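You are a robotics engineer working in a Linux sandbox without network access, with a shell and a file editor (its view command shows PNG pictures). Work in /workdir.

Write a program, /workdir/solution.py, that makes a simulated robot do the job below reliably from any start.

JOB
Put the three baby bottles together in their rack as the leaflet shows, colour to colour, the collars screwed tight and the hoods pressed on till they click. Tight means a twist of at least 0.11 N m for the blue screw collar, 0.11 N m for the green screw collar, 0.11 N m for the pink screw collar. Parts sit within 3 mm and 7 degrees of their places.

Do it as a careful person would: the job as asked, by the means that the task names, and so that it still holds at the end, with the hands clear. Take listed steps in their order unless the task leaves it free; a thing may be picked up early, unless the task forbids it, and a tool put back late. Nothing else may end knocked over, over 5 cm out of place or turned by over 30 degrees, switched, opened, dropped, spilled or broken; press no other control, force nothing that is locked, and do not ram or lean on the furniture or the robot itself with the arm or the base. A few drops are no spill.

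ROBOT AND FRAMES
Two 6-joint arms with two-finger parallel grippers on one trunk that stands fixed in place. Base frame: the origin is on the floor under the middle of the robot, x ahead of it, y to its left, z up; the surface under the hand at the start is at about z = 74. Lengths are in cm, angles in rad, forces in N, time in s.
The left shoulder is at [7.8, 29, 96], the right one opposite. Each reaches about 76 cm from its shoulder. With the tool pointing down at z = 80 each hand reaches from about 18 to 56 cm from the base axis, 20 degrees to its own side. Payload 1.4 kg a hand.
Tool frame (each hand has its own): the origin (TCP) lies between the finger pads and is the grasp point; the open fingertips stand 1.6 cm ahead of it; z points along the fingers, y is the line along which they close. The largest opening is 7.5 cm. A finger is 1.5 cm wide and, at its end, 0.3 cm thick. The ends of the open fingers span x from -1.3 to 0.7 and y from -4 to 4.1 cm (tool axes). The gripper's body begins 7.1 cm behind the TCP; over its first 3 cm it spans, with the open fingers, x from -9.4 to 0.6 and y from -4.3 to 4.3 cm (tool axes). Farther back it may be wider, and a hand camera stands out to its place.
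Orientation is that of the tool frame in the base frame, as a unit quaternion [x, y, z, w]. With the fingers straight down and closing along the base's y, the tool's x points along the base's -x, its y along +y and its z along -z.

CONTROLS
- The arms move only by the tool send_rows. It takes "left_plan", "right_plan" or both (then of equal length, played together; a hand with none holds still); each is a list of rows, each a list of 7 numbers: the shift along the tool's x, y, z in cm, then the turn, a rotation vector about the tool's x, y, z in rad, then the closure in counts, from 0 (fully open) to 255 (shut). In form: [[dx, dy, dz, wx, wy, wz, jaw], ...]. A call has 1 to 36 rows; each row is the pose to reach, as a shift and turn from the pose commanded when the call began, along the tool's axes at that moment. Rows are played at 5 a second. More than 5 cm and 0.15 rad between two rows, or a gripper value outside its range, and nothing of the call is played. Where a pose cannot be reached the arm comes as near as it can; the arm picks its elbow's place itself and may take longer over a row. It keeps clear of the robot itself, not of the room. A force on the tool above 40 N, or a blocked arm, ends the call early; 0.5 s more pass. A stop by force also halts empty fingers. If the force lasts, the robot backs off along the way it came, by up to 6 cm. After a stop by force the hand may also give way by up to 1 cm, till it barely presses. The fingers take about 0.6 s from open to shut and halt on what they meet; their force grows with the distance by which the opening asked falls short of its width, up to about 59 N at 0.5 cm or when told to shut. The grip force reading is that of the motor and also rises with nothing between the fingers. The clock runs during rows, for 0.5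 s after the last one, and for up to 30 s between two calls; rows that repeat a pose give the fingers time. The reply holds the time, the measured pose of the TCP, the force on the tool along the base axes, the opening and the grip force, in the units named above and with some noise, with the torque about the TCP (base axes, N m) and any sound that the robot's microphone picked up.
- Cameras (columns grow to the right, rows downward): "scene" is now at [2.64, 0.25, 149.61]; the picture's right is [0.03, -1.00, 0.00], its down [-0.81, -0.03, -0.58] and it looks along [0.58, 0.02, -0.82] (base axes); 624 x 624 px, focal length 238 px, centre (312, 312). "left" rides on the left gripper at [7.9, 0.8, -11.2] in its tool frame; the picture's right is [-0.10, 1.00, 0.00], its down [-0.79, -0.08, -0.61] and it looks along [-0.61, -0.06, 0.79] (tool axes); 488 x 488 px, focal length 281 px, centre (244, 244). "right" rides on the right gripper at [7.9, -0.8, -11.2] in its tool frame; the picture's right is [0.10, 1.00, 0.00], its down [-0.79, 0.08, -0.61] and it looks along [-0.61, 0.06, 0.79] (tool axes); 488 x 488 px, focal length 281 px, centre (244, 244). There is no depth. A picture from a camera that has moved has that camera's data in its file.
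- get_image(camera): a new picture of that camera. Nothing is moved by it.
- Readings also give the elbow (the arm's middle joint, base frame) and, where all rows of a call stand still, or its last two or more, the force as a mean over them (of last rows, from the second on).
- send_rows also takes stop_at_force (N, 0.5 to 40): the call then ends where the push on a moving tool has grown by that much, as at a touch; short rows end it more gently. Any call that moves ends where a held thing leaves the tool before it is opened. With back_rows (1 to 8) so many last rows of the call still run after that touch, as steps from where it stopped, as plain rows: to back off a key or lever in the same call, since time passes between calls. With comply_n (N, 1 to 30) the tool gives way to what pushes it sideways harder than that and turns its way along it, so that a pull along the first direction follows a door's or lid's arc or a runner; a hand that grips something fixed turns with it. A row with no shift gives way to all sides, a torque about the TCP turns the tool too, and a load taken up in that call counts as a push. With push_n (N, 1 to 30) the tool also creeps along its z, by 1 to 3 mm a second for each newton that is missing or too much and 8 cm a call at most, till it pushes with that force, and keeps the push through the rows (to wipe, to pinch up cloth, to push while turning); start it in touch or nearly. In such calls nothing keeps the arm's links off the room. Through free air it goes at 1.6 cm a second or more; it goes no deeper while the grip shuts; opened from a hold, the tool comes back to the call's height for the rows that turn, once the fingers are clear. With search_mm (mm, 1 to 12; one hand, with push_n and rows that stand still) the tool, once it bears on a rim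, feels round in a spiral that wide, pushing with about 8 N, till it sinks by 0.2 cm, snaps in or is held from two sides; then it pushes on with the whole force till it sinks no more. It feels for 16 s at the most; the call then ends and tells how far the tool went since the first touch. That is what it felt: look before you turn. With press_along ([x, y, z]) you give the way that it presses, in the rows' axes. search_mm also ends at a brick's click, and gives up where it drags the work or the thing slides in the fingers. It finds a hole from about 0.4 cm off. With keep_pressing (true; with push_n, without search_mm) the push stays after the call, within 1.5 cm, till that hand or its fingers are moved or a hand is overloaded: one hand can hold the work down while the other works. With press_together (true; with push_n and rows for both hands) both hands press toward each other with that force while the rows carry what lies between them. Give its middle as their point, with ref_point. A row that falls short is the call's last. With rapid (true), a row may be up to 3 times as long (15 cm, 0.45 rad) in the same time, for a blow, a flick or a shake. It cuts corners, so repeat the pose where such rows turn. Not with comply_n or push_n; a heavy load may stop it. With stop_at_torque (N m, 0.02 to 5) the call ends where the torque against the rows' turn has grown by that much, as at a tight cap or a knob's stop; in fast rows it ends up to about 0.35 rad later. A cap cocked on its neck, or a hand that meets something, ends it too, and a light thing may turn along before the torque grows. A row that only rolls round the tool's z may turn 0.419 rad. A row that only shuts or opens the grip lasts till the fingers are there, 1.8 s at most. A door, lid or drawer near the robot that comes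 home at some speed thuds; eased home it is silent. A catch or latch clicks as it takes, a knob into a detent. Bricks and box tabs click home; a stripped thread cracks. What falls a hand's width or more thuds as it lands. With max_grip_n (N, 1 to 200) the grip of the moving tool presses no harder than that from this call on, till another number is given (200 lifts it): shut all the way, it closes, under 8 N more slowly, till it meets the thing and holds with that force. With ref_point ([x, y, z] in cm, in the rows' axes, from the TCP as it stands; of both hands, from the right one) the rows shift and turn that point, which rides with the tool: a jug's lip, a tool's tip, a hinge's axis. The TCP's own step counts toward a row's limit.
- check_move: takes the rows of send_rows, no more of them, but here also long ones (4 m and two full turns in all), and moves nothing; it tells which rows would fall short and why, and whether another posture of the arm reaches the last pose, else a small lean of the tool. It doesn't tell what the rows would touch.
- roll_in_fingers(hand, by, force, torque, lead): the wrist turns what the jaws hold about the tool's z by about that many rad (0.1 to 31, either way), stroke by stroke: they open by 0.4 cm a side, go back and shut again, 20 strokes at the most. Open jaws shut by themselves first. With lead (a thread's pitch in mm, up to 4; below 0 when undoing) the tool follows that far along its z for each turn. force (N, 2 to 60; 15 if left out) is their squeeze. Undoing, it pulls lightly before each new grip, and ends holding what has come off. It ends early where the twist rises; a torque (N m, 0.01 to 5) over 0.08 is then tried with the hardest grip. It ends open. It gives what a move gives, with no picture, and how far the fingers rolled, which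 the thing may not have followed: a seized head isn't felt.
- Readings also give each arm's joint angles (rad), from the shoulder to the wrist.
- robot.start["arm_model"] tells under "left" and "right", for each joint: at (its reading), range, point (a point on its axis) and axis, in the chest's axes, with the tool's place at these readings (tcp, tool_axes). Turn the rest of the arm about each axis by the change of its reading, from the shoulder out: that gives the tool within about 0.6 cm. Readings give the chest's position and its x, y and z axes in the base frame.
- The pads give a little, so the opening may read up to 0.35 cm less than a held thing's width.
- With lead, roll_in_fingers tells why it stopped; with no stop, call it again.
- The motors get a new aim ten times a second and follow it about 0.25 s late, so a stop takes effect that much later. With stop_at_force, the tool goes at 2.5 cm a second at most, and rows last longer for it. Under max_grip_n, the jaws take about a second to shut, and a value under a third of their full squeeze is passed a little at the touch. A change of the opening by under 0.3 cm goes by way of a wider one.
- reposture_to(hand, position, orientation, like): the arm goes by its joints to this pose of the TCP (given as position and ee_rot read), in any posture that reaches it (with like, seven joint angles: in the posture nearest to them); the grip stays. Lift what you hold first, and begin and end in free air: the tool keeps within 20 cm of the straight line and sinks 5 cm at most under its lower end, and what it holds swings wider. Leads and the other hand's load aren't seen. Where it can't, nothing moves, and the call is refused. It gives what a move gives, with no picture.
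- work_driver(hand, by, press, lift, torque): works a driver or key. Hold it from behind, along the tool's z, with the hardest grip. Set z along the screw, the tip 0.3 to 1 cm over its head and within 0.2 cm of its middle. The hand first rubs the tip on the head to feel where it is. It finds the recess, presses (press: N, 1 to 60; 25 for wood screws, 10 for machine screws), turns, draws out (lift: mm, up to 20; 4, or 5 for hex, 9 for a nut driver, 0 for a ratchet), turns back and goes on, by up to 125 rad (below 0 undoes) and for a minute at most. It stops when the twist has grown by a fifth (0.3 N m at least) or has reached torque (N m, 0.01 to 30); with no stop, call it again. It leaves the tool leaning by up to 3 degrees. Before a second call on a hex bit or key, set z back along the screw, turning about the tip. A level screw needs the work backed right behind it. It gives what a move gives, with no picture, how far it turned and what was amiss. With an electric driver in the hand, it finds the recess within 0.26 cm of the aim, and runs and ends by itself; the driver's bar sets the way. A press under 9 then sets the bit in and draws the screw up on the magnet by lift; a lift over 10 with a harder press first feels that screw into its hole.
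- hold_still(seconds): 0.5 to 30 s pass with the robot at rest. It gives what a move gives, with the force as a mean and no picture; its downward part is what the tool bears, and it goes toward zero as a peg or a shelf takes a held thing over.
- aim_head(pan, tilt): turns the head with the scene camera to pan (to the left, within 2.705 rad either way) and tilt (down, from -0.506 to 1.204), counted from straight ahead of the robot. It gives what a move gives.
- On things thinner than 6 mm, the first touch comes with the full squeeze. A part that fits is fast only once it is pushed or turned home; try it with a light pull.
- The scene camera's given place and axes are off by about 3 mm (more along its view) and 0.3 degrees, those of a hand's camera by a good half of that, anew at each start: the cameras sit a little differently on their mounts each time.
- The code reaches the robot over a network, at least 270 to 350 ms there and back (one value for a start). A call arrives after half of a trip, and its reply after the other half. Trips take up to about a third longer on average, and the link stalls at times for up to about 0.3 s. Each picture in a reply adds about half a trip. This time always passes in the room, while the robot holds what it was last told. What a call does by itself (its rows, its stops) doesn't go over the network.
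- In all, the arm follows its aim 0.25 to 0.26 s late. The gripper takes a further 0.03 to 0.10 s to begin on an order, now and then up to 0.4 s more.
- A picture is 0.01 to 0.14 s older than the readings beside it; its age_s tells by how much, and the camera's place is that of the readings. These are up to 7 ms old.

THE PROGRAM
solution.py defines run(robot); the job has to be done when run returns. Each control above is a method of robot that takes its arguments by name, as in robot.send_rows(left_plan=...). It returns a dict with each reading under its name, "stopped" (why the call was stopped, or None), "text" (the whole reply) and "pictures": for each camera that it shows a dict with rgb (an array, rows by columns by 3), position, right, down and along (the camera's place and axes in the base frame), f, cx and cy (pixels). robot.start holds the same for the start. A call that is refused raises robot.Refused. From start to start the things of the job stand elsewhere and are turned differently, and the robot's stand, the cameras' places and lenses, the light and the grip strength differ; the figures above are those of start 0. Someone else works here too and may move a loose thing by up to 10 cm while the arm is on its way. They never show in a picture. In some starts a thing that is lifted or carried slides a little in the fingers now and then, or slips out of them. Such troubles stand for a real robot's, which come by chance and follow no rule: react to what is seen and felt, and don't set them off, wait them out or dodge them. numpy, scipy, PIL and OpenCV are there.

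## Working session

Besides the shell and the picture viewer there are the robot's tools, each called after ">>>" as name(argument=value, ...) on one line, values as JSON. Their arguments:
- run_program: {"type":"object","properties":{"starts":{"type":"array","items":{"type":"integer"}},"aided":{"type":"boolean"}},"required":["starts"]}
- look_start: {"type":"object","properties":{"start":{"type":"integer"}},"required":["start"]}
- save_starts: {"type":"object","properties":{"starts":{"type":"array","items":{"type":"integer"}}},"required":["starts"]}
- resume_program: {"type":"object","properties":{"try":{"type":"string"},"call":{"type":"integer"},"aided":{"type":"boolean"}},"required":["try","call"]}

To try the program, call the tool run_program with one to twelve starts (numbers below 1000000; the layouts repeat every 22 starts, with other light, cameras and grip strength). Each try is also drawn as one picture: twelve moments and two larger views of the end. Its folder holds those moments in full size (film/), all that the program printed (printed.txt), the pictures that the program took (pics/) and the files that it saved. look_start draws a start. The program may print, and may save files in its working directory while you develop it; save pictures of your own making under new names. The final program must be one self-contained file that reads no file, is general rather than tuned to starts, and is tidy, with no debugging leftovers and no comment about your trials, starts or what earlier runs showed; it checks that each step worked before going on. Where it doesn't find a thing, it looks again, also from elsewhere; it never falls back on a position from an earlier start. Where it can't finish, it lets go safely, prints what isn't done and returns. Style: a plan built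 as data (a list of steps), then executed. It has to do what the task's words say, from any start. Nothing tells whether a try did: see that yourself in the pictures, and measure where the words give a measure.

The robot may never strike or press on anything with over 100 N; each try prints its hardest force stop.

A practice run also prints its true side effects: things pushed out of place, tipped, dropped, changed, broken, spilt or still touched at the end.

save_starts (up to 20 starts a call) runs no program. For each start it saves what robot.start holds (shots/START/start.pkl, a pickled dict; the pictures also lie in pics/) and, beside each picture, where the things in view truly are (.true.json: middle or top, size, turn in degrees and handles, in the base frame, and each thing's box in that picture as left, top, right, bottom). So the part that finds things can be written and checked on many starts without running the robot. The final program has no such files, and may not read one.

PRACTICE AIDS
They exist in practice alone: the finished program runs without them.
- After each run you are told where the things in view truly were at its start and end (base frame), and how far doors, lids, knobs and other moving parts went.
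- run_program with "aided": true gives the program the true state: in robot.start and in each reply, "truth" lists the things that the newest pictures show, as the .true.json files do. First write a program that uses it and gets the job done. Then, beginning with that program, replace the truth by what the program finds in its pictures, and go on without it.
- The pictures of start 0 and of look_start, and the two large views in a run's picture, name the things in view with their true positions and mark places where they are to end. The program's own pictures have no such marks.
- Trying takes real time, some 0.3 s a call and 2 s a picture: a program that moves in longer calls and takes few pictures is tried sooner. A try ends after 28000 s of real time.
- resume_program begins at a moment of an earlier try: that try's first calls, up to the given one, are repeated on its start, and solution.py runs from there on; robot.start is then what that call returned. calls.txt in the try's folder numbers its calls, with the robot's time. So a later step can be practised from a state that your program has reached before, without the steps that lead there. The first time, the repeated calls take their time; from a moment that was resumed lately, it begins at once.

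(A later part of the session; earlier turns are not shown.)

```bash
cd /workdir; cat src/30_view.py src/40_fit.py
```

```text
# ---------------------------------------------------------------------------
# Pictures, and one Gaussian estimate of all poses that they correct.
# ---------------------------------------------------------------------------

BLURS = (5, 2.5, 1.3, 0.7)


def likeness(distance, tint):
    return 1 / (1 + (distance / (0.06 + 0.3 * norm(tint))) ** 2)


def camera_pose(picture):
    u, _, vt = np.linalg.svd(np.array([picture["right"], picture["down"], picture["along"]]).T)
    pose = shift(picture["position"])
    pose[:3, :3] = u @ vt
    return pose


class Estimate:
    """The joint covariance of everything that can be nudged."""

    def __init__(self):
        self.blocks, self.cov = {}, np.zeros((0, 0))

    def reset(self, item, cov):
        """Forget what was known of item."""
        if item not in self.blocks:
            self.blocks[item] = slice(len(self.cov), len(self.cov) + len(cov))
            self.cov = np.pad(self.cov, (0, len(cov)))
        self.loosen(item, cov, keep=0.0)

    def loosen(self, item, cov, keep=1.0):
        block = self.blocks[item]
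        self.cov[block] *= np.reshape(keep, (-1, 1))
        self.cov[:, block] *= keep
        self.cov[block, block] += (np.diag(np.square(cov)) if np.ndim(cov) == 1 else cov) + 1e-10 * np.eye(len(cov))

    def of(self, item):
        return self.cov[self.blocks[item], self.blocks[item]]

    def nudge(self, d):
        for item, block in self.blocks.items():
            item.nudge(d[block])


class Mount:
    """How a camera sits off its given place, in its own axes, and the tint that it gives to grey."""

    def __init__(self):
        self.offset, self.grey = np.eye(4), None

    def nudge(self, d):
        self.offset = displaced(self.offset, d)


class View:
    """One picture. With an arm it is that hand's, and follows the estimate of the hand's pose."""

    def __init__(self, picture, mount, arm=None):
        self.mount, self.arm, self.held = mount, arm, arm and arm.held
        self.given = arm.camera if arm else camera_pose(picture)
        if arm:
            self.q, self.width = arm.q.copy(), arm.width
        self.f, self.centre, self.size = picture["f"], np.array([picture["cx"], picture["cy"]]) - 0.5, len(picture["rgb"])
        r, g, b = np.moveaxis(np.log(cv2.GaussianBlur(picture["rgb"].astype("f4"), (0, 0), 0.6) + 12), -1, 0)
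        self.tones = np.dstack([(r + g + b) / 3, 1.5 * (r - g), 1.2 * ((r + g) / 2 - b)])
        self.blurs = {}
        self.locate()
        self.cover = np.zeros((self.size, self.size), "u1")
        if arm:
            self.mask_gripper()
        self.balance()

    def balance(self):
        """Take the camera's colour cast, as seen on the table, out of the tones."""
        if self.mount.grey is None:
            points = grid(np.arange(25, 75, 0.7), np.arange(-55, 55, 0.7), [TABLE])
            tints, grey = self.sample(self.tones, self.project(points[self.shows(points)]))[:, 1:], np.array([0.06, 0.13])
            for reach in (0.3, 0.15, 0.08, 0.05):
                grey = np.median(tints[norm(tints - grey) < max(reach, np.percentile(norm(tints - grey), 5))], 0)
            self.mount.grey = grey
        self.tones[..., 1:] -= self.mount.grey

    def locate(self):
        self.tool = self.arm.tool(self.q) if self.arm else np.eye(4)
        self.pose = self.tool @ self.given @ self.mount.offset
        self.eye = pos(self.pose)

    def mask_gripper(self):
        """Mark the fingers with 1 and the gripper's body with 2."""
        body = grid([-9.7, 0.7], [-4.6, 4.6], [-5.4, -9.5])
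        for value, hull in [(1, half) for half in np.split(finger_points(FINGER_HULL, self.width), 2)] + [(2, body)]:
            hull = cv2.convexHull(np.round(self.project(apply(self.tool, hull))).astype("i4"))
            cv2.fillConvexPoly(self.cover, hull, value)
            cv2.polylines(self.cover, [hull], True, value, 9)
        self.cover[int(0.82 * self.size):, int(0.15 * self.size):int(0.85 * self.size)] = 2

    def project(self, points, pose=None):
        local = apply(inv(self.pose if pose is None else pose), points)
        return self.centre + self.f * local[..., :2] / np.maximum(local[..., 2:], 0.5)

    def scale(self, points):
        """Pixels to the centimetre at these points."""
        return self.f / norm(points - self.eye)

    def blur_for(self, point, length):
        return BLURS[abs(np.log(np.array(BLURS) / (length * self.scale(point)))).argmin()]

    def sample(self, image, pixels):
        flat = pixels.reshape(-1, pixels.shape[-2], 2).astype("f4")
        return cv2.remap(image, flat, None, cv2.INTER_LINEAR, borderMode=cv2.BORDER_REPLICATE).reshape(pixels.shape[:-1] + image.shape[2:])

    def shows(self, points):
        """Whether points fall in the picture and clear of the gripper."""
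        pixels = self.project(points)
        inside = ((pixels > 3) & (pixels < self.size - 4)).all(-1) & ((points - self.eye) @ self.pose[:3, 2] > 2)
        column, row = np.moveaxis(np.clip(pixels + 0.5, 0, self.size - 1).astype(int), -1, 0)
        cover = self.cover[row, column]
        if self.arm:
            between = abs((points - pos(self.tool)) @ self.tool[:3, 1]) < self.width / 2 + 0.3 * (self.held is not None)
            cover = np.where((cover == 1) & between, 0, cover)
        return inside & (cover == 0)

    def normals(self, points, tangents):
        pixels = self.project(points)
        return pixels, unit(self.project(points + 0.01 * tangents) - pixels)[..., ::-1] * [1, -1]

    def find_edges(self, pixels, normals, tints, reach):
        """Distance along each normal to the likeliest edge in the picture, and that edge's strength."""
        steps = np.arange(-reach - 2.5, reach + 2.6, 0.5)
        line, side = pixels[:, None] + normals[:, None] * steps[:, None], normals[:, None, ::-1] * [-1, 1]
        tones = sum(self.sample(self.tones, line + k * side) for k in (-1, 0, 1)) / 3
        unlike = norm(tones[..., 1:] - tints[:, None])
        sense = np.tanh((unlike[:, 8:] - unlike[:, :-8]) / 0.06) * tints.any(1)[:, None]
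        slope = norm(tones[:, 2:] - tones[:, :-2]) + 1e-6
        left, inner, right = slope[:, 2:-4], slope[:, 3:-3], slope[:, 4:-2]
        score = ((inner >= left) & (inner > right)) * np.sqrt(np.minimum(inner, 0.2)) * np.exp(-0.5 * (steps[4:-4] / (0.8 * reach)) ** 2) * (1 + 0.5 * sense)
        best, each = score.argmax(1) + 3, np.arange(len(score))
        # Tones are logarithms, which pulls an edge toward its dark side; its place is taken from plain brightness.
        before, top, after = ((np.log(slope) + tones[:, 1:-1, 0])[each, best + k] for k in (-2, 0, 2))
        offset = np.clip(0.5 * (after - before) / np.maximum(2 * top - before - after, 0.15), -0.8, 0.8)
        return steps[best + 1] + offset, slope[each, best] * (score.max(1) > 0)

    def blurred(self, blur):
        """The direction of the edges round each pixel, as a doubled angle, and the tint there."""
        if blur not in self.blurs:
            dx, dy = (cv2.Sobel(self.tones, -1, k, 1 - k) / 8 for k in (1, 0))
            xx, xy, yy = (dx * dx).sum(2), (dx * dy).sum(2), (dy * dy).sum(2)
            field = np.dstack([xx - yy, 2 * xy]) / (xx + yy + 0.03 ** 2)[..., None]
            self.blurs[blur] = cv2.GaussianBlur(field, (0, 0), blur), cv2.GaussianBlur(self.tones[..., 1:], (0, 0), 0.5 * blur)
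        return self.blurs[blur]

    def agreement(self, pixels, normals, tints, blur):
        """How well edges lie on the picture's edges, with their own tint on the inner side."""
        field, tint = self.blurred(blur)
        found = self.sample(field, pixels)
        nx, ny = normals[..., 0], normals[..., 1]
        aligned = (nx * nx - ny * ny) * found[..., 0] + 2 * nx * ny * found[..., 1]
        outside, inside = (norm(self.sample(tint, pixels + way * (0.5 + blur) * normals) - tints.astype("f4")) for way in (1, -1))
        tinted = np.tanh((outside - inside) / 0.06) * likeness(inside, tints)
        return np.where(tints.any(-1), 0.6 * (aligned + tinted), aligned) * ((pixels > 0) & (pixels < self.size)).all(-1)

    def hidden(self, points, things):
        hidden = np.zeros(len(points), bool)
        for thing in things:
            for piece in thing.pieces:
                if isinstance(piece.shape, Lathe):
                    back = inv(thing.pose() @ piece.offset)
                    local, eye = apply(back, points), apply(back, self.eye[None])[0]
                    sight = unit(eye - local)
                    near = norm(piece.shape.middle - local) ** 2 - ((piece.shape.middle - local) * sight).sum(1) ** 2 < piece.shape.reach ** 2
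                    if near.any():
                        hidden[near] |= piece.shape.hides(local[near], eye)
        return hidden

    def outline(self, thing, others=(), spacing=4.0):
        """Points and tangents, in the thing's own frame, and tints of the edges that this picture should show."""
        pose, found = thing.pose(), [np.zeros((0, 8))]
        for piece in thing.pieces:
            shape, eye = piece.shape, apply(inv(pose @ piece.offset), self.eye[None])[0]
            far = norm(eye - shape.middle)
            if far < shape.reach or angle_between((shape.middle - eye) @ axes(pose).T, self.pose[:3, 2]) < 0.9 + shape.reach / far:
                points, tangents, sorts = shape.edges(eye, spacing * far / self.f)
                found.append(np.c_[points + pos(piece.offset), tangents, piece.tints[sorts]])
        found = np.vstack(found)
        found = found[self.shows(apply(pose, found[:, :3]))]
        found = found[~self.hidden(apply(pose, found[:, :3]), [other for other in others if other is not thing or len(thing.pieces) > 1])]
        cells = np.round(self.project(apply(pose, found[:, :3])) / (0.6 * spacing)) @ [1, 1000]
        found = found[np.sort(np.unique(cells, return_index=True)[1])]
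        return found[:, :3], found[:, 3:6], found[:, 6:]
class Fit:
    """Brings the estimate into line with one picture."""

    def __init__(self, view, things, estimate):
        self.view, self.estimate = view, estimate
        self.things = [thing for thing in things if thing.holder in (None, view.arm)]
        self.total = np.zeros(len(estimate.cov))
        self.information = np.zeros_like(estimate.cov)
        self.support, self.count, self.outlines = Counter(), Counter(), {}
        self.random = np.random.default_rng(0)
        self.trace()

    def trace(self, things=None):
        for thing in things or self.things:
            self.outlines[thing] = self.view.outline(thing, self.things)

    def edges(self, thing):
        points, tangents, tints = self.outlines[thing]
        pose = thing.pose()
        return apply(pose, points), tangents @ axes(pose).T, tints

    def nudge(self, d):
        self.total = self.total + d
        self.estimate.nudge(d)
        self.view.locate()

    def search(self, cov, pixels_at, normals, tints, blurs=(5, 2.5, 1.3)):
        """The displacement, drawn from cov, under which edges agree best with the picture."""
        values, vectors = np.linalg.eigh(cov)
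        root = vectors * np.sqrt(np.maximum(values, 0))
        spread = norm(pixels_at(root.T) - pixels_at(np.zeros((1, 6)))).mean(1)
        best = np.zeros((1, 6))
        for k, blur in enumerate(blurs):
            if blur > 1.5 * spread.max() and k < len(blurs) - 1:
                continue
            first = len(best) == 1
            count = int(np.clip(25 * np.prod(1 + 1.5 * spread / blur), 100, 2500)) if first else 400
            noise = self.random.normal(size=(count, 6)) * (1.3 if first else np.minimum(0.7, 0.8 * blur / (spread + 1e-9)))
            trial = np.vstack([best, best[np.arange(count) % len(best)] + noise])
            score = np.concatenate([self.view.agreement(pixels_at(part @ root.T), normals, tints, blur).mean(1)
                                    for part in np.array_split(trial, 1 + count // 400)])
            best = trial[np.argsort((trial ** 2).sum(1) * 0.004 / blur - score)[:8]]
        return root @ best[0]

    def take(self, item, link, d):
        """Nudge everything as is likeliest if link @ item's error is d."""
        block = self.estimate.blocks[item]
        cross = self.estimate.cov[:, block] @ link.T
        self.nudge(cross @ np.linalg.solve(link @ cross[block], d))

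    def find_hand(self, leave_out=()):
        view = self.view
        found = [self.edges(thing) for thing in self.things if not thing.holder and thing not in leave_out]
        points, tangents, tints = (column[::1 + len(column) // 350] for column in map(np.vstack, zip(*found)))
        if len(points) > 20:
            link, camera = view.arm.error_map(view.q), view.given @ view.mount.offset
            d = self.search(link @ self.estimate.of(view.arm) @ link.T, lambda d: view.project(points, displaced(view.tool, d) @ camera),
                            view.normals(points, tangents)[1], tints)
            self.take(view.arm, link, d)
            self.trace()

    def find_thing(self, thing):
        points, _, tints = self.outlines[thing]
        if len(points) > 8:
            parent = self.view.tool if thing.holder else np.eye(4)
            d = self.search(self.estimate.of(thing), lambda d: self.view.project(apply(parent @ displaced(thing.local, d), points)),
                            self.view.normals(*self.edges(thing)[:2])[1], tints)
            self.take(thing, np.eye(6), d)
            self.trace([thing])

    def measure(self, thing, points, tangents, tints, reach):
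        """Normal equations from the edges of one thing (None: the fingers)."""
        view, blocks = self.view, self.estimate.blocks
        pixels, normals = view.normals(points, tangents)
        miss, strength = view.find_edges(pixels, normals, tints, reach)
        pull = np.c_[normals * view.f, -(normals * (pixels - view.centre)).sum(1)] @ axes(view.pose).T
        pull /= ((points - view.eye) @ view.pose[:3, 2])[:, None]

        def about(origin, frame=np.eye(4)):
            return np.c_[pull @ axes(frame), np.cross(points - origin, pull) @ axes(frame)]

        columns = {view.mount: -about(view.eye, view.tool @ view.given)}
        if thing:
            columns[thing] = about(pos(thing.pose()), view.tool if thing.holder else np.eye(4))
            if view.arm and not thing.holder:
                columns[view.arm] = -about(pos(view.tool)) @ view.arm.error_map(view.q)
        weight = (strength > 0.02) / (1 + (miss / (0.3 * reach)) ** 2) ** 2 * min(1, 40 / len(miss)) / 0.6 ** 2
        # The edges of one thing err together by a part of a pixel, and most so in the size that they give it.
        middle = points.mean(0)
        shared = about(middle, along(middle, unit(middle - view.eye)))
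        shared *= np.array([0.2, 0.2, 0.7 if thing and thing.kind in SHAPES else 0.25, 0.2, 0.2, 0.2]) / (np.sqrt((shared ** 2).mean(0)) + 1e-6)
        J = np.c_[np.hstack(list(columns.values())), miss]
        rest = J - shared @ np.linalg.solve((shared.T * weight) @ shared + np.eye(6), (shared.T * weight) @ J)
        self.support[thing], self.count[thing] = ((abs(rest[:, -1]) < 1.2) & (strength > 0.025)).mean(), len(miss)
        normal = (J[:, :-1].T * weight) @ rest
        return np.r_[tuple(blocks[item] for item in columns)], normal[:, :-1], normal[:, -1]

    def refine(self, reaches, leave_out=(), least=0.0):
        view, cov = self.view, self.estimate.cov
        for reach in reaches:
            found = [(thing, *self.edges(thing)) for thing in self.things if thing not in leave_out]
            if view.arm and not view.arm.held and view.width > 2.2:
                points, tangents = along_line(FINGER_OUTLINE, 0.2)
                found.append((None, apply(view.tool, finger_points(points, view.width)), finger_points(tangents, 0) @ axes(view.tool).T,
                              np.zeros((2 * len(points), 2))))
            self.information, slope = np.zeros_like(cov), np.zeros(len(cov))
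            for thing, points, tangents, tints in found:
                if len(points) >= 6:
                    index, information, pull = self.measure(thing, points, tangents, tints, reach)
                    if self.support[thing] >= least:
                        self.information[np.ix_(index, index)] += information
                        slope[index] += pull
            total = cov @ np.linalg.solve(np.eye(len(cov)) + self.information @ cov, slope + self.information @ self.total)
            self.nudge(total - self.total)

    def quality(self):
        """The share of the expected edges that were found."""
        seen = [thing for thing in self.things if not thing.holder]
        return (10 + sum(self.support[thing] * self.count[thing] for thing in seen)) / (10 + sum(self.count[thing] for thing in seen))

    def commit(self):
        cov = self.estimate.cov
        cov = cov @ np.linalg.inv(np.eye(len(cov)) + self.information @ cov)
        self.estimate.cov = (cov + cov.T) / 2
```

```bash
cd /workdir; cat src/45_find.py
```

```text
# ---------------------------------------------------------------------------
# Finding the furniture and the loose parts in pictures.
# ---------------------------------------------------------------------------

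RING_PITCH, POST_PITCH = 9.3, 9.5

# The ways in which a part can rest: the tilt of its axis (degrees) and how unlikely that is.
STANCES = {
    "bottle": [(0, 0), (90, 0.02), (180, 0.05)],
    "tube": [(78.5, 0), (180, 0.05)],
    "insert": [(0, 0), (180, 0.01), (85, 0.04)],
    "teat": [(0, 0), (106, 0.04)],
    "collar": [(0, 0), (180, 0.04), (90, 0.04)],
    "hood": [(0, 0), (180, 0.07), (90, 0.06)],
}


def find_flat(view, thing, span, turn_span=0.1):
    """Slide and turn a piece of furniture, within these spans, to where the picture shows it best."""
    for blur, step, turn in ((2.5, 1.0, 0.07), (1.3, 0.4, 0.025), (0.7, 0.15, 0.008)):
        points, tangents, tints = view.outline(thing, spacing=3)
        normals = view.normals(apply(thing.local, points), tangents @ axes(thing.local).T)[1]
        steps, turns = (size * np.arange(-round(limit / size), round(limit / size) + 1) for size, limit in ((step, span), (turn, turn_span)))
        poses = displaced(thing.local, grid(steps, steps, [0], [0], [0], turns))
        scores = np.concatenate([view.agreement(view.project(apply(part, points)), normals, tints, blur).mean(1)
                                 for part in np.array_split(poses, 1 + len(poses) // 400)])
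        thing.local, span, turn_span = poses[scores.argmax()], 2 * step, turn
    return scores.max()


def floor_under(points, furniture):
    """The height of the table, or of the board or plate on it, under each point."""
    floor = np.full(points.shape[:-1], TABLE)
    for thing in furniture:
        inside = (abs(apply(inv(thing.local), points)[..., :2]) < thing.shape.half[:2]).all(-1)
        floor[inside] = TABLE + thing.shape.height
    return floor


def rested(shape, poses, furniture):
    """The poses, raised or lowered till the shape just touches the floor."""
    points = apply(poses, np.vstack([shape.rims, shape.skin]))
    return shift(0, 0, (floor_under(points, furniture) - points[..., 2]).max(-1)) @ poses


def on_the_level(shape, poses, furniture):
    feet = apply(poses, shape.rims[::3])
    return np.ptp(floor_under(feet + 0.4 * unit(feet - feet.mean(-2, keepdims=True)), furniture), axis=-1) == 0


def settled(kind, poses, furniture):
    """The poses as the floor would have them: clear of any step, a part takes one of its stances."""
    shape, stances, axis = SHAPES[kind], rad([tilt for tilt, _ in STANCES[kind]]), poses[..., :3, 2]
    centre, tilt = shift(0, 0, shape.ball[0]), angle_between(axis, UP)
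    turn = (stances[abs(tilt[..., None] - stances).argmin(-1)] - tilt) * on_the_level(shape, poses, furniture)
    moves = np.concatenate([0 * axis, unit(np.cross(UP, axis)) * turn[..., None]], -1)
    return rested(shape, displaced(poses @ centre, moves) @ inv(centre), furniture)


def stance_poses(kind):
    """Every resting attitude of a part, with its ball at the origin, and how unlikely each is."""
    rows = np.array([(heading, rad(tilt), odds) for tilt, odds in STANCES[kind]
                     for heading in np.linspace(0, 2 * np.pi, 24 if 0 < tilt < 180 else 1, endpoint=False)])
    return rot(2, rows[:, 0]) @ rot(1, rows[:, 1]) @ shift(0, 0, -SHAPES[kind].ball[0]), rows[:, 2]


class Finder:
    """Looks for loose parts in a few pictures; known things hide what lies behind them."""

    def __init__(self, views, furniture, known, spots):
        self.views, self.furniture, self.known = views, furniture, list(known)
        self.spots = spots + UP * (floor_under(spots, furniture) - spots[:, 2])[:, None]
        self.random = np.random.default_rng(0)

    def blobs(self, thing, height):
        """How much a ball of the thing's tint seems to float at this height over each spot."""
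        centres, tints = self.spots + height * UP, thing.pieces[0].tints
        tint = tints[BAND if thing.shape.band else BODY].astype("f4")
        turns = np.linspace(0, 2 * np.pi, 12, endpoint=False)
        normals = np.stack([np.cos(turns), np.sin(turns)], 1)
        total, weights = np.zeros(len(centres)), np.full(len(centres), 2.0)
        for view in self.views:
            shown = np.flatnonzero(view.shows(centres))
            if len(shown):
                scale, pixels = view.scale(centres[shown]), view.project(centres[shown])[:, None]
                rim = thing.shape.ball[1] * scale[:, None, None] * normals
                like = likeness(norm(view.blurred(2.5)[1] - tint), tint).astype("f4")
                filled = sum(share * view.sample(like, pixels + part * rim) for part, share in ((0.45, 0.35), (0.8, 0.35), (1.4, -0.7)))
                rimmed = view.agreement(pixels + rim, normals, tints[BODY], view.blur_for(centres[shown].mean(0), 0.2 * thing.shape.ball[1]))
                total[shown] += np.minimum(scale, 8) * (filled + rimmed).mean(1)
                weights[shown] += np.minimum(scale, 8)
        return total / weights

    def witnesses(self, point):
        """The pictures that show a point best."""
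        around = point + grid([-2, 2], [-2, 2], [0])
        worth = [(view.shows(around) & ~view.hidden(around, self.known)).mean() ** 2 * min(view.scale(point), 10) for view in self.views]
        return [self.views[k] for k in np.argsort(worth)[::-1][:3] if worth[k] > 0.2 * max(worth)]

    def scores(self, thing, poses, views, length, slide=0):
        """The mean agreement of the thing's edges at each of some poses close to its own."""
        total, count = np.zeros(len(poses)), 12.0
        for view in views:
            points, tangents, tints = view.outline(thing, self.known, 3.0 if length < 0.3 else 4.5)
            if len(points):
                normals = view.normals(apply(thing.local, points), tangents @ axes(thing.local).T)[1]
                slides = grid(*[np.arange(-slide, slide + 1)] * 2) * 0.08 * view.scale(thing.middle())
                pixels = view.project(apply(poses, points)) + slides[:, None, None]
                weights = np.where(tints.any(1), 1, 0.5)
                total += (view.agreement(pixels, normals, tints, view.blur_for(thing.middle(), length)) @ weights).max(0)
                count += weights.sum()
        return total / count

    def polish(self, thing, views):
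        """Shift and tilt a thing on the floor till it fits best; it prefers to lie low."""
        centre = shift(0, 0, thing.shape.ball[0])
        for size, length in ((1, 0.35), (0.6, 0.35), (0.5, 0.18), (0.25, 0.18)):
            moves = self.random.normal(size=(90, 6)) * size * [0.4, 0.4, 0, 0.12, 0.12, 0.1] * np.minimum(np.arange(90), 1)[:, None]
            moves[::2, 3:5] = 0
            poses = settled(thing.kind, displaced(thing.local @ centre, moves) @ inv(centre), self.furniture)
            thing.local = poses[(self.scores(thing, poses, views, length) - 0.12 * pos(poses @ centre)[:, 2]).argmax()]
        return self.score(thing, views)

    def score(self, thing, views):
        return self.scores(thing, thing.local[None], views, 0.15, slide=3)[0]

    def taken(self, points, radius):
        """Whether a ball of this radius at each point would sit in a known thing."""
        taken = np.zeros(points.shape[:-1], bool)
        for thing in self.known:
            for piece in thing.pieces:
                if isinstance(piece.shape, Lathe):
                    height, size = piece.shape.ball or (2.0, piece.shape.radius)
                    taken |= norm(points - pos(thing.pose() @ piece.offset @ shift(0, 0, height))) < 0.7 * (size + radius)
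        return taken

    def best_at(self, kind, colour, centres):
        """The best fit of a part whose ball is about over the centre given for each of its stances, with its score."""
        views, trials = self.witnesses(centres.mean(0) + 2 * UP), []
        for attitude, odds, centre in zip(*stance_poses(kind), centres):
            thing = Thing(kind, rested(SHAPES[kind], shift(centre) @ attitude, self.furniture), colour)
            poses = shift(grid(*[np.arange(-2, 3) * 0.2 * thing.shape.ball[1]] * 2, [0])) @ thing.local
            scores = self.scores(thing, poses, views, 0.35)
            thing.local = poses[scores.argmax()]
            trials.append((scores.max() - odds, odds, thing))
        trials = sorted(trials, key=lambda trial: -trial[0])[:4]
        return max(((self.polish(thing, views) - odds, thing) for score, odds, thing in trials if score >= trials[0][0] - 0.08),
                   key=lambda trial: trial[0])

    def band_fits(self, thing):
        """Whether the thing's band, if it has one, shows the thing's own colour."""
        if not thing.shape.band:
            return True
        points, tint = apply(thing.local, Lathe.circles([(thing.shape.radius + 0.02, np.mean(thing.shape.band))], 0.4)), np.zeros(2)
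        for view in self.witnesses(thing.middle()):
            tint += (view.shows(points) & ~view.hidden(points, self.known + [thing])) @ view.sample(view.tones, view.project(points))[:, 1:]
        return thing.colour == max(COLOURS, key=lambda colour: unit(np.array(TINTS[colour])) @ tint)

    def find(self, kind, colour, count=1, least=0.36):
        """Up to count parts of one sort."""
        probe, trials = Thing(kind, np.eye(4), colour), []
        heights = np.round(-apply(stance_poses(kind)[0], probe.shape.rims)[..., 2].min(1) * 2) / 2
        maps = {height: self.blobs(probe, height) * ~self.taken(self.spots + height * UP, probe.shape.ball[1]) for height in set(heights)}
        best = np.max(list(maps.values()), 0)
        for _ in range(6 + 4 * count):
            if best.max() < 0.05 or sum(score > 0.58 for score, _ in trials) >= count:
                break
            near = np.flatnonzero(norm((self.spots - self.spots[best.argmax()])[:, :2]) < 2.5)
            best[near] = 0
            score, thing = self.best_at(kind, colour, self.spots[[near[maps[height][near].argmax()] for height in heights]])
            ball = thing.point(thing.shape.ball[0])
            rivals = [trial for trial in trials if norm(trial[1].point(thing.shape.ball[0]) - ball) < 1.5 * thing.shape.ball[1]
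                      or norm(trial[1].middle() - thing.middle()) < 2]
            if score > max([least] + [rival for rival, _ in rivals]) and not self.taken(ball, thing.shape.ball[1]) and self.band_fits(thing):
                trials = [trial for trial in trials if trial not in rivals] + [(score, thing)]
        trials.sort(key=lambda trial: -trial[0])
        self.known += [thing for _, thing in trials[:count]]
        return [thing for _, thing in trials[:count]]
```

```bash
cd /workdir; cat src/50_arm.py
```

```text
# ---------------------------------------------------------------------------
# An arm: where its tool truly is, and how to move it in spite of its friction.
# ---------------------------------------------------------------------------

ERROR_SPREAD = np.r_[rad([0.7, 4, 5, 5, 1.0, 3.5]), [0.2] * 15, [0.15] * 3, [rad(0.5)] * 3]
STIFFNESS = np.array([72, 72, 72, 17.5, 9, 9.0])
SUBSETS = grid(*[(0, 1)] * 6)
SHOULDER = np.eye(6)[1]
OPEN = 7.5

# A joint trails its motor's reading by the play of its gear and by a share of the lead that the command has.
PLAY = np.array([0.00215, 0, 0, 0, 0, 0])
GIVE = np.array([0.05, 0.058, 0.02, 0.03, 0.08, 0.07])


class Arm:
    def __init__(self, robot, name, side):
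        self.robot, self.name, self.side, self.partner = robot, name, side, None
        self.base = np.array([6.0, 30.0 * side, 96.0])
        self.error = np.zeros(len(ERROR_SPREAD))
        self.mount = Mount()
        self.held = self.work = None
        self.gripped = self.doubt = self.jaw = 0.0
        self.reading = self.command = self.play = np.zeros(6)
        self.extra_lead, self.lessons = np.zeros((2, 2, 6))
        self.read(robot.start, lost=True)
        self.seen_at = self.q
        self.camera = inv(forward(self.base, self.reading)) @ camera_pose(robot.start["pictures"][name])
        self.spheres = np.vstack([HAND_SPHERES, [8.4, 0.8 * side, -11.9, 1.75]])
        self.extremes = np.vstack([grid([0.7, -0.8], [-0.38, 0.38], [1.6], [0]), grid([-9], [-3.6, 3.6], [-6.4], [1.1]), self.spheres[-1]])

    def read(self, reply, lost=False):
        """Take in a reply; lost means that the robot has put the measured pose in place of its command."""
        angles = np.delete(reply[self.name + "_joint angles"], 2)
        q = (angles - [0, 0, 0, 0, np.pi / 2, 0]) * [-self.side, 1, 1, 1, -self.side, -self.side]
        J = jacobian(self.base, q)[:3]
        q += J.T @ np.linalg.solve(J @ J.T + 400 * np.eye(3), reply[self.name + "_position"] - pos(forward(self.base, q)))
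        self.play, self.reading = np.clip(self.play + q - self.reading, -PLAY, PLAY), q
        if lost:
            self.command, self.adrift = q, True
        self.q = q - self.play - GIVE * (self.command - q)
        self.width = reply[self.name + "_grip_width"]
        self.force = np.array(reply[self.name + "_wrist_force"])
        self.torque = np.array(reply[self.name + "_wrist_torque"])
        if self.work and ("snap" in reply["text"] or "click" in reply["text"]):
            self.work.clicked = True

    # The tool's true pose follows from offsets of the joints, a smooth field and a local rest.

    def error_prior(self):
        """The offsets of the joints mostly turn the tool: in the usual posture they shift it little."""
        cov = np.diag(ERROR_SPREAD ** 2)
        link = np.pad(jacobian(self.base, np.array([0, 0.3, 1.75, 1.05, 0, 0]))[:3], ((0, 0), (0, len(cov) - 6)))
        return cov - cov @ link.T @ np.linalg.solve(link @ cov @ link.T + 0.4 ** 2 * np.eye(3), link @ cov)

    def field(self, q):
        M = np.zeros(q.shape[:-1] + (6, len(ERROR_SPREAD) - 6))
        terms = [1 + 0 * q[..., 0], q[..., 0] + 0.3 * self.side, 2 * (q[..., 1:4].sum(-1) - 2.6), q[..., 4], q[..., 2] - 1.4]
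        M[..., :3, :-6] = np.concatenate([axes(rot(2, q[..., 0])) * term[..., None, None] for term in terms], -1)
        M[..., -6:] = np.eye(6)
        return M

    def error_map(self, q):
        return np.concatenate([jacobian(self.base, q + self.error[:6]), self.field(q)], -1)

    def nudge(self, d):
        self.error = self.error + d

    def age(self, estimate):
        """The local rest holds only near the posture where it was seen."""
        moved = difference(forward(self.base, self.seen_at), forward(self.base, self.q))
        keep = np.ones(len(self.error))
        keep[-6:] = np.exp(-(0.3 + norm(moved[:3]) + 20 * norm(moved[3:])) / 25)
        self.error = self.error * keep
        estimate.loosen(self, ERROR_SPREAD * np.sqrt(1 - keep ** 2), keep)
        self.seen_at = self.q

    def tool(self, q=None):
        q = self.q if q is None else q
        return displaced(forward(self.base, q + self.error[:6]), self.field(q) @ self.error[6:])

    def solve(self, T):
        """The joint angles at which the tool truly is at T, and their margin."""
        q, margin = backward(self.base, T)
        for _ in range(2):
            q, margin = backward(self.base, displaced(T, -self.field(q) @ self.error[6:]))
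            q = q - self.error[:6]
        return q, np.minimum(margin, slack(q))

    def links(self, q):
        """Spheres along the upper arm, the forearm and the wrist."""
        joints = skeleton(self.base, q + self.error[:6])
        spots = [(0, 0.6, 4.5), (0, 0.8, 4.5), (0, 1, 6.5), (1, 0.2, 6.5), (1, 0.4, 5.5), (1, 0.6, 5), (1, 0.8, 4.5), (1, 1, 5), (2, 0.6, 4.5), (2, 1, 4)]
        return np.stack([joints[..., k, :] * (1 - t) + joints[..., k + 1, :] * t for k, t, _ in spots], -2), np.array([r for *_, r in spots])

    def send(self, commands, jaws=None, **options):
        """Play commanded joint angles."""
        jaws = [self.jaw] * len(commands) if jaws is None else jaws
        rows, last = [], self.command
        for q, jaw in zip(np.clip(commands, JOINT_LOW + [0, 0, 0.3, 0, 0, 0], JOINT_HIGH), jaws):
            step = difference(forward(self.base, last), forward(self.base, q))
            pieces = int(max(norm(step[:3]) / 4.6, norm(step[3:]) / 0.14)) + 1
            rows += [(last + (q - last) * k / pieces, jaw) for k in range(1, pieces + 1)]
            last = q
        for start in range(0, len(rows), 36):
            joints, jaws = zip(*rows[start:start + 36])
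            steps = inv(forward(self.base, self.command)) @ forward(self.base, np.array(joints))
            plan = np.c_[pos(steps), turn_vector(axes(steps)), jaws].tolist()
            reply = self.robot.send_rows(**{self.name + "_plan": plan}, **options)
            self.command, self.jaw = joints[-1], jaws[-1]
            stopped = reply["stopped"] or ("short by" in reply["text"] and "out of reach")
            self.read(reply, lost=bool(stopped))
            if stopped:
                self.partner.read(reply, lost=True)
                raise Trouble(f"the {self.name} arm was stopped: {stopped}")

    def anchor(self):
        """Where the robot's command is known only roughly, set it anew."""
        if self.adrift:
            pose, self.command, self.adrift = forward(self.base, self.reading), self.reading, False
            self.read(self.robot.reposture_to(hand=self.name, position=pos(pose).tolist(), orientation=Rotation.from_matrix(axes(pose)).as_quat().tolist()))

    def lead(self, q, heading):
        """How far ahead of each joint its command has to be for it to slide that way (0: to stay put)."""
        reach = norm(skeleton(0, q)[:, :2])
        friction = np.array([5.9, max(14, 0.66 * reach[2]), 16.5, 12.5 + 0.7 * abs(reach[3] - reach[2]), 11.5 + 6 * abs(q[4]), 13.8])
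        sag = np.array([0, -2.5, -4, 0.5, 0, 0])
        back, ahead = self.extra_lead
        return (sag + heading * friction) * (1 + GIVE) / 1000 + heading * PLAY + (back * (1 - heading) + ahead * (1 + heading)) / 2

    def load(self, q, force):
        """How far beyond q the command has to lie for the TCP to push with this force."""
        return np.asarray(force) @ jacobian(self.base, q + self.error[:6])[..., :3, :] * (1 + GIVE) / STIFFNESS / 100

    def follow(self, path, load=0.0, jaws=None, rest=1, free=True):
        """Move the joints along path; from a short, free move, learn what lead they turned out to need."""
        before, last, heading, commands = self.q, self.q, np.zeros(6), []
        far = abs(path[-1] - before).max() > 0.25
        if far:
            self.extra_lead, self.lessons = 0.6 * self.extra_lead, 0 * self.lessons
        for q in path:
            moving = abs(q - last) > 0.0008
            heading, last = np.where(moving, np.sign(q - last), heading), np.where(moving, q, last)
            commands.append(q + self.lead(q, heading))
        commands = list(np.array(commands) + load)
        self.send(commands + commands[-1:] * rest, None if jaws is None else list(jaws) + list(jaws[-1:]) * rest)
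        if free and not far:
            driven, stuck = np.array([heading < 0, heading > 0]), abs(self.q - before) < 0.3 * abs(path[-1] - before)
            gain = np.where(stuck, 1, np.maximum(1 / (1.5 + self.lessons), 0.3))
            self.extra_lead = np.clip(self.extra_lead + driven * gain * np.clip(path[-1] - self.q, -0.012, 0.012), -0.02, 0.02)
            self.lessons = self.lessons + driven

    def joint_path(self, waypoints):
        """Rows through joint waypoints, easing in and out."""
        waypoints = np.vstack([self.q, waypoints])
        dense = np.vstack([np.linspace(a, b, 12, endpoint=False) for a, b in zip(waypoints[:-1], waypoints[1:])] + [waypoints[-1:]])
        poses = forward(self.base, dense)
        steps = difference(poses[:-1], poses[1:])
        length = np.r_[0, np.cumsum(np.maximum(norm(steps[:, :3]) / 4.2, norm(steps[:, 3:]) / 0.125) + 1e-6)]
        pace = np.ones(int(length[-1]) + 2)
        pace[[0, -1]] = 0.5
        marks = np.cumsum(pace) / pace.sum() * length[-1]
        return np.stack([np.interp(marks, length, column) for column in dense.T], 1)

    def straight(self, goal, step=1.0):
        """Joint angles along the straight way from the tool's pose to goal, slowing down at the end."""
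        start = self.tool()
        d = difference(start, goal)
        pace = np.r_[np.ones(int(max(norm(d[:3]) / step, norm(d[3:]) / 0.1)) + 1), 0.55, 0.2]
        path, margin = self.solve(displaced(start, d * (np.cumsum(pace) / pace.sum())[:, None]))
        if margin.min() < 0:
            raise Trouble("the way is out of reach")
        return path

    def withdraw(self, way):
        """Shift the tool by way, or by as much of that as is within reach."""
        path, margin = self.solve(shift(np.linspace(0, 1, 3 + int(norm(way) / 1.2))[1:, None] * way) @ self.tool())
        path = path[np.cumprod(margin > 0.02) > 0]
        if len(path):
            self.follow(path)

    def settle(self, goal, tolerance, height, tries, point=(0, 0, 0), way=UP, free=True):
        """Creep up on goal with as few joints as will bring a point of the tool there; a miss along way counts as height."""
        weights = np.diag(1 / np.array([tolerance, tolerance, height, rad(2), rad(2), rad(5)]))
        weights[:2, 2] = -way[:2] / way[2] / tolerance
        for _ in range(tries):
            here = self.tool() @ shift(point)
            miss = weights @ difference(here, goal @ shift(point))
            if norm(miss) < 1:
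                break
            J = weights @ difference(here, self.tool(self.q + 1e-4 * np.eye(6)) @ shift(point)).T / 1e-4
            parts = J * SUBSETS[:, None]
            moves = np.linalg.solve(np.swapaxes(parts, 1, 2) @ parts + 300 * np.eye(6), (miss @ parts)[..., None])[..., 0]
            cost = norm(miss - moves @ J.T) ** 2 + SUBSETS @ ((J * [0.001, 0.002, 0.002, 0.002, 0.002, 0.002]) ** 2).sum(0)
            cost[slack(self.q + moves) < 0.02] = np.inf
            if not SUBSETS[cost.argmin()].any():
                break
            self.follow(self.q + moves[cost.argmin()] * np.array([[0.6], [1]]), rest=0, free=free)

    def arc(self, point):
        """How a point of the tool shifts as the shoulder alone turns, and that turn, for each cm that the point rises."""
        way = np.diff(pos(self.tool(self.q + np.outer([0, 1e-4], SHOULDER)) @ shift(point)), axis=0)[0]
        return way / way[2], 1e-4 / way[2] * SHOULDER

    def dip(self, point, depths):
        """Lower a point of the tool through these depths by the shoulder alone, till it bears on something."""
        start, turn = self.q[1], self.arc(point)[1][1]
        for k, depth in enumerate(depths):
            before = self.q[1]
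            self.follow(self.q + np.outer([0.6, 1], SHOULDER) * (start - depth * turn - before), rest=0, free=False)
            if k and (before - self.q[1]) / turn < 0.4 * (depth - depths[k - 1]):
                break

    def jaw_for(self, width):
        return float(np.clip(255 * (1 - (width - 0.05) / OPEN), 0, 255))

    def close(self, force):
        """Shut the fingers on whatever lies between them; a part that shifts under them may halt the first go."""
        for _ in range(2):
            with suppress(Trouble):
                return self.send([self.command] * 2, [255] * 2, max_grip_n=force)

    def open(self, width):
        """Open the fingers where the hand stands; the robot then takes the measured pose for its command."""
        self.send([self.reading])
        self.command, self.adrift = self.reading, True
        self.send([self.command] * 2, [self.jaw_for(width)] * 2)
```

```bash
cd /workdir; cat src/60_world.py
```

```text
# ---------------------------------------------------------------------------
# The world: the things, the room round them and ways that keep clear of both.
# ---------------------------------------------------------------------------

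PLATFORM = Thing("platform", shift(3.5, 0, 60), pieces=[Piece(Slab(25, 88, 30))])
ON_TABLE = np.array([1, 1, 0.02, 0.003, 0.003, 0.02])
FAR = 4.0


class World:
    def __init__(self, robot):
        self.robot = robot
        self.estimate = Estimate()
        self.arms = [Arm(robot, "left", 1), Arm(robot, "right", -1)]
        self.arms[0].partner, self.arms[1].partner = self.arms[::-1]
        self.head = Mount()
        self.things, self.furniture, self.room, self.walls = [], [], [PLATFORM], []
        self.random = np.random.default_rng(0)
        self.estimate.reset(self.head, np.r_[0.3, 0.3, 0.4, rad([0.3] * 3)])
        for arm in self.arms:
            self.estimate.reset(arm, arm.error_prior())
            self.estimate.reset(arm.mount, np.r_[[0.15] * 3, rad([0.17] * 3)])

    def add(self, thing, spread):
        self.things.append(thing)
        self.estimate.reset(thing, thing.scatter(spread))
        return thing

    def leeway(self, thing, spread):
        """The spread as it goes for a loose part: on the level, its height and its tilt are known."""
        return spread * ([1, 1, 0.2, 0.1, 0.1, 1] if on_the_level(thing.shape, thing.local, self.furniture) else 1)

    def furnish(self, view):
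        """Find the rack, the two boards and the leaflet, and fence off the side wall; whether the rack was seen."""
        rings = [Piece(RING, (0, (1 - k) * RING_PITCH, 0), colour) for k, colour in enumerate(COLOURS)]
        rack = Thing("rack", shift(48, 0, TABLE), pieces=[Piece(PLATE)] + rings)
        if find_flat(view, rack, 26) < 0.2:
            return False
        self.rack = self.add(rack, 0.3 * ON_TABLE)
        self.furniture = [rack]
        for side in (1, -1):
            posts = [Piece(POST, (k * POST_PITCH, 0, 0)) for k in (-1, 0, 1) if side > 0]
            board = Thing("board", rack.local @ shift(0, 30 * side, 0), pieces=[Piece(BOARD, body="board")] + posts)
            if find_flat(view, board, 10) > 0.2:
                self.furniture.append(self.add(board, 0.3 * ON_TABLE))
        fit = Fit(view, self.things, self.estimate)
        fit.refine((2, 2))
        fit.commit()
        self.walls = [(np.array([0, -1.0, 0]), -rack.local[1, 3] - 63)]
        self.leaflet = Thing("leaflet", rack.local @ shift(19.5, 0, 0.2) @ rot(1, rad(-61)) @ shift(15, 0, 0), pieces=[Piece(LEAFLET)])
        find_flat(view, self.leaflet, 18, 0.35)
        self.room.append(self.leaflet)
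        return True

    def spots(self, step, margin=0):
        """Points all over the table round the furniture, but for those behind the leaflet."""
        spots = apply(self.rack.local, grid(np.arange(-24 - 2 * margin, 35 + margin, step), np.arange(-62 - 4 * margin, 62 + 3 * margin, step), [0]))
        behind = apply(inv(self.leaflet.local), spots)
        return spots[(behind[:, 0] < -LEAFLET.half[0] - 0.5) | (abs(behind[:, 1]) > LEAFLET.half[1] + 1)]

    def view(self, arm=None):
        name = arm.name if arm else "scene"
        if arm:
            arm.age(self.estimate)
        return View(self.robot.get_image(camera=name)["pictures"][name], arm.mount if arm else self.head, arm)

    def align(self, view, doubted):
        """Fit a hand's picture; the doubted thing and others whose places are vague are searched for on their own."""
        fit = Fit(view, self.things, self.estimate)
        vague = [thing for thing in fit.things if thing is doubted or (thing.kind in SHAPES and len(fit.outlines[thing][0]) > 12 and
                 np.trace(self.estimate.of(thing)[:3, :3]) * view.scale(thing.middle()) ** 2 > 25)]
        fit.find_hand()
        fit.refine((4, 3), leave_out=vague)
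        for thing in vague:
            fit.find_thing(thing)
        fit.refine((3, 3))
        fit.trace()
        fit.refine((2, 2), least=0.3)
        return fit

    def second_guess(self, fit, doubted, item, cov, merit):
        """Fit the picture again with item freer by cov, and keep that fit if it is clearly better."""
        found, before = fit.total, self.estimate.cov.copy()
        fit.nudge(-found)
        self.estimate.loosen(item, cov)
        wider = self.align(fit.view, doubted)
        if merit(wider) > merit(fit) + 0.12:
            return wider
        wider.nudge(-wider.total)
        self.estimate.cov = before
        fit.nudge(found)
        return fit

    def look(self, arm, thing=None, spread=None, wider=()):
        """Correct the estimate by a picture. A thing may have moved by spread or, if it matches poorly then, by a wider one."""
        if thing:
            self.estimate.loosen(thing, thing.scatter(spread))
        fit = self.align(self.view(arm), thing)
        if fit.quality() < 0.55:
            cov = 0.5 * arm.error_prior() + np.diag(np.r_[np.zeros(21), [0.4] * 3, [0.02] * 3] ** 2)
            fit = self.second_guess(fit, thing, arm, cov, Fit.quality)
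        for spread, enough in zip(wider, (0.78, 0.5)):
            if fit.support[thing] < enough:
                fit = self.second_guess(fit, thing, thing, thing.scatter(spread), lambda fit: fit.support[thing])
        fit.commit()
        return fit

    def clearances(self, arm, q, width, held=None, ignore=()):
        """Gaps (cm) at the postures q: a column for the floor and one for each obstacle near; held are points in the tool's frame."""
        fingers = finger_points(FINGER_POINTS, width)
        hand = np.vstack([fingers, arm.spheres[:, :3]] + ([] if held is None else [held]))
        centres, sizes = arm.links(q)
        points = np.concatenate([apply(arm.tool(q), hand), centres], 1)
        radii = np.r_[np.zeros(len(fingers)), arm.spheres[:, 3], np.zeros(len(hand) - len(fingers) - len(arm.spheres)), sizes]
        gaps = [(points[..., 2] - TABLE - radii).min(1)]
        gaps += [(points @ normal - offset - radii).min(1) for normal, offset in self.walls]
        low, high = points.min((0, 1)), points.max((0, 1))
        for thing in self.things + self.room:
            if thing.holder or thing in ignore:
                continue
            gap = np.full(len(q), FAR)
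            for piece in thing.pieces:
                shape, pose = piece.shape, thing.pose() @ piece.offset
                middle = apply(pose, shape.middle[None])[0]
                box = (abs(axes(pose)) @ shape.half if isinstance(shape, Slab) else shape.reach) + FAR
                if (middle + box + 6.5 > low).all() and (middle - box - 6.5 < high).all():
                    which, point = np.nonzero(abs(points[..., 2] - middle[2]) - radii < np.max(box * UP))
                    near = (abs(points[which, point] - middle) - radii[point, None] < box).all(1)
                    which, point = which[near], point[near]
                    column = gaps[0] if thing in self.furniture and piece is thing.pieces[0] else gap
                    np.minimum.at(column, which, shape.distance(apply(inv(pose), points[which, point])) - radii[point])
            if gap.min() < FAR:
                gaps.append(gap)
        return np.minimum(np.stack(gaps, 1), FAR)

    def apart(self, arm, q):
        """The gap between an arm at the postures q and the other arm."""
        def bulk(arm, q):
            centres, sizes = arm.links(q)
            hand = apply(forward(arm.base, q), np.array([[0, 0, -1], [-4.4, 0, -7], [-4.4, 0, -14], [7, 0, -12]]))
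            return np.concatenate([centres, hand], -2), np.r_[sizes, 5, 7, 4, 3.5]

        (mine, r), (theirs, s) = bulk(arm, q), bulk(arm.partner, arm.partner.q)
        return (norm(mine[:, :, None] - theirs) - r[:, None] - s).min((1, 2))

    def route(self, arm, goal, width):
        """Joint waypoints to goal that keep the arm and what it holds clear of everything."""
        held = apply(arm.held.local, arm.held.shape.skin) if arm.held else None
        ends = self.clearances(arm, np.array([arm.q, goal]), width, held).min(1)

        def shortfall(way):
            way = np.vstack([arm.q, way])
            counts = [int(abs((b - a) * [60, 50, 45, 25, 20, 12]).sum() / 2.5) + 2 for a, b in zip(way[:-1], way[1:])]
            q = np.vstack([np.linspace(a, b, n) for a, b, n in zip(way[:-1], way[1:], counts)])
            tcp = pos(forward(arm.base, q))
            needed = np.minimum(2.5, np.minimum(ends[0] + 0.2 * norm(tcp - tcp[0]), ends[1] + 0.2 * norm(tcp - tcp[-1])) - 0.25)
            gaps = np.minimum(self.clearances(arm, q, width, held).min(1), self.apart(arm, q) - 1)
            return max((needed - gaps).max(), 0)

        def raised(q, height):
            lifted, margin = arm.solve(shift(0, 0, height) @ arm.tool(q))
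            return lifted if margin > 0.05 else q - height / 55 * np.array([0, 1, 0, 0, 0, 0])

        ways = [[goal]]
        for a, b in sorted(grid([0, 4, 8, 13, 19], [0, 4, 8, 13, 19]).tolist(), key=sum)[1:]:
            ways.append([raised(arm.q, a)] * (a > 0) + [raised(goal, b)] * (b > 0) + [goal])
        for _ in range(40):
            a, b = raised(arm.q, self.random.uniform(3, 15)), raised(goal, self.random.uniform(3, 15))
            via = (a + b) / 2 + self.random.normal(size=6) * [0.15, 0.3, 0.3, 0.3, 0.3, 0.5] - [0, 0.25, 0, 0, 0, 0]
            ways.append([a, np.clip(via, JOINT_LOW + [0, 0.1, 0.6, 0.1, 0.1, 0.1], JOINT_HIGH - 0.1), b, goal])
        tried = []
        for way in ways:
            tried.append(shortfall(way))
            if tried[-1] == 0:
                return way
        if min(tried) > 0.7:
            raise Trouble("no free way was found")
        return ways[int(np.argmin(tried))]

    def travel(self, arm, goal, width=None):
        """Go to a posture (or a pose of the tool) by a free way, the fingers opening to width meanwhile."""
        if goal.ndim == 2:
            goal, margin = arm.solve(goal)
            if margin < 0:
                raise Trouble("the place is out of reach")
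        arm.anchor()
        path = arm.joint_path(self.route(arm, goal, max(arm.width, width or 0)))
        jaws = None if width is None else [arm.jaw] * (len(path) // 3) + [arm.jaw_for(width)] * (len(path) - len(path) // 3)
        arm.follow(path, jaws=jaws)

    def park(self, arm):
        posture = np.array([0.1 * arm.side, -0.45, 1.55, 1.35, 0, 0])
        if abs(arm.q - posture).max() > 0.1:
            self.travel(arm, posture)

    def peer(self, arm, target, far, lean, turn):
        """Look at a point from about this distance, lean and side (degrees); None if no free posture does."""
        choices = grid(np.arange(-20, 71, 5), np.arange(-60, 61, 15), far * np.array([0.85, 1, 1.15]))
        out, camera = target - arm.base, np.array([7.9, 0.8 * arm.side, -11.2])
        tools = (shift(target) @ rot(2, np.arctan2(out[1], out[0]) + rad(choices[:, 1])) @ rot(1, np.pi - rad(choices[:, 0]))
                 @ shift(-camera - choices[:, 2:] * unit(np.array([-0.3, -0.03 * arm.side, 0.95]))))
        q, margin = arm.solve(tools)
        order = np.argsort(abs(choices - [lean, turn, far]) @ [1, 0.7, 115 / far])
        for k in order[(margin[order] > 0.1) & (tools[order, 2, 3] > TABLE + 10)]:
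            if self.clearances(arm, q[k:k + 1], OPEN).min() > 3.5 and self.apart(arm, q[k:k + 1])[0] > 3:
                self.travel(arm, q[k], OPEN)
                return self.look(arm)

    def attach(self, arm, thing, spread):
        """A part goes with the fingers, which have pushed it to their middle."""
        local = inv(arm.tool()) @ thing.local
        thing.local = shift(0, local[1, 2] * (pos(local) @ local[:3, 2]) - local[1, 3], 0) @ local
        thing.holder, arm.held, arm.gripped = arm, thing, arm.width
        self.estimate.reset(thing, thing.scatter(spread))

    def detach(self, arm, pose, spread):
        thing = arm.held
        thing.local, thing.holder, arm.held = pose, None, None
        self.estimate.reset(thing, thing.scatter(spread))
```

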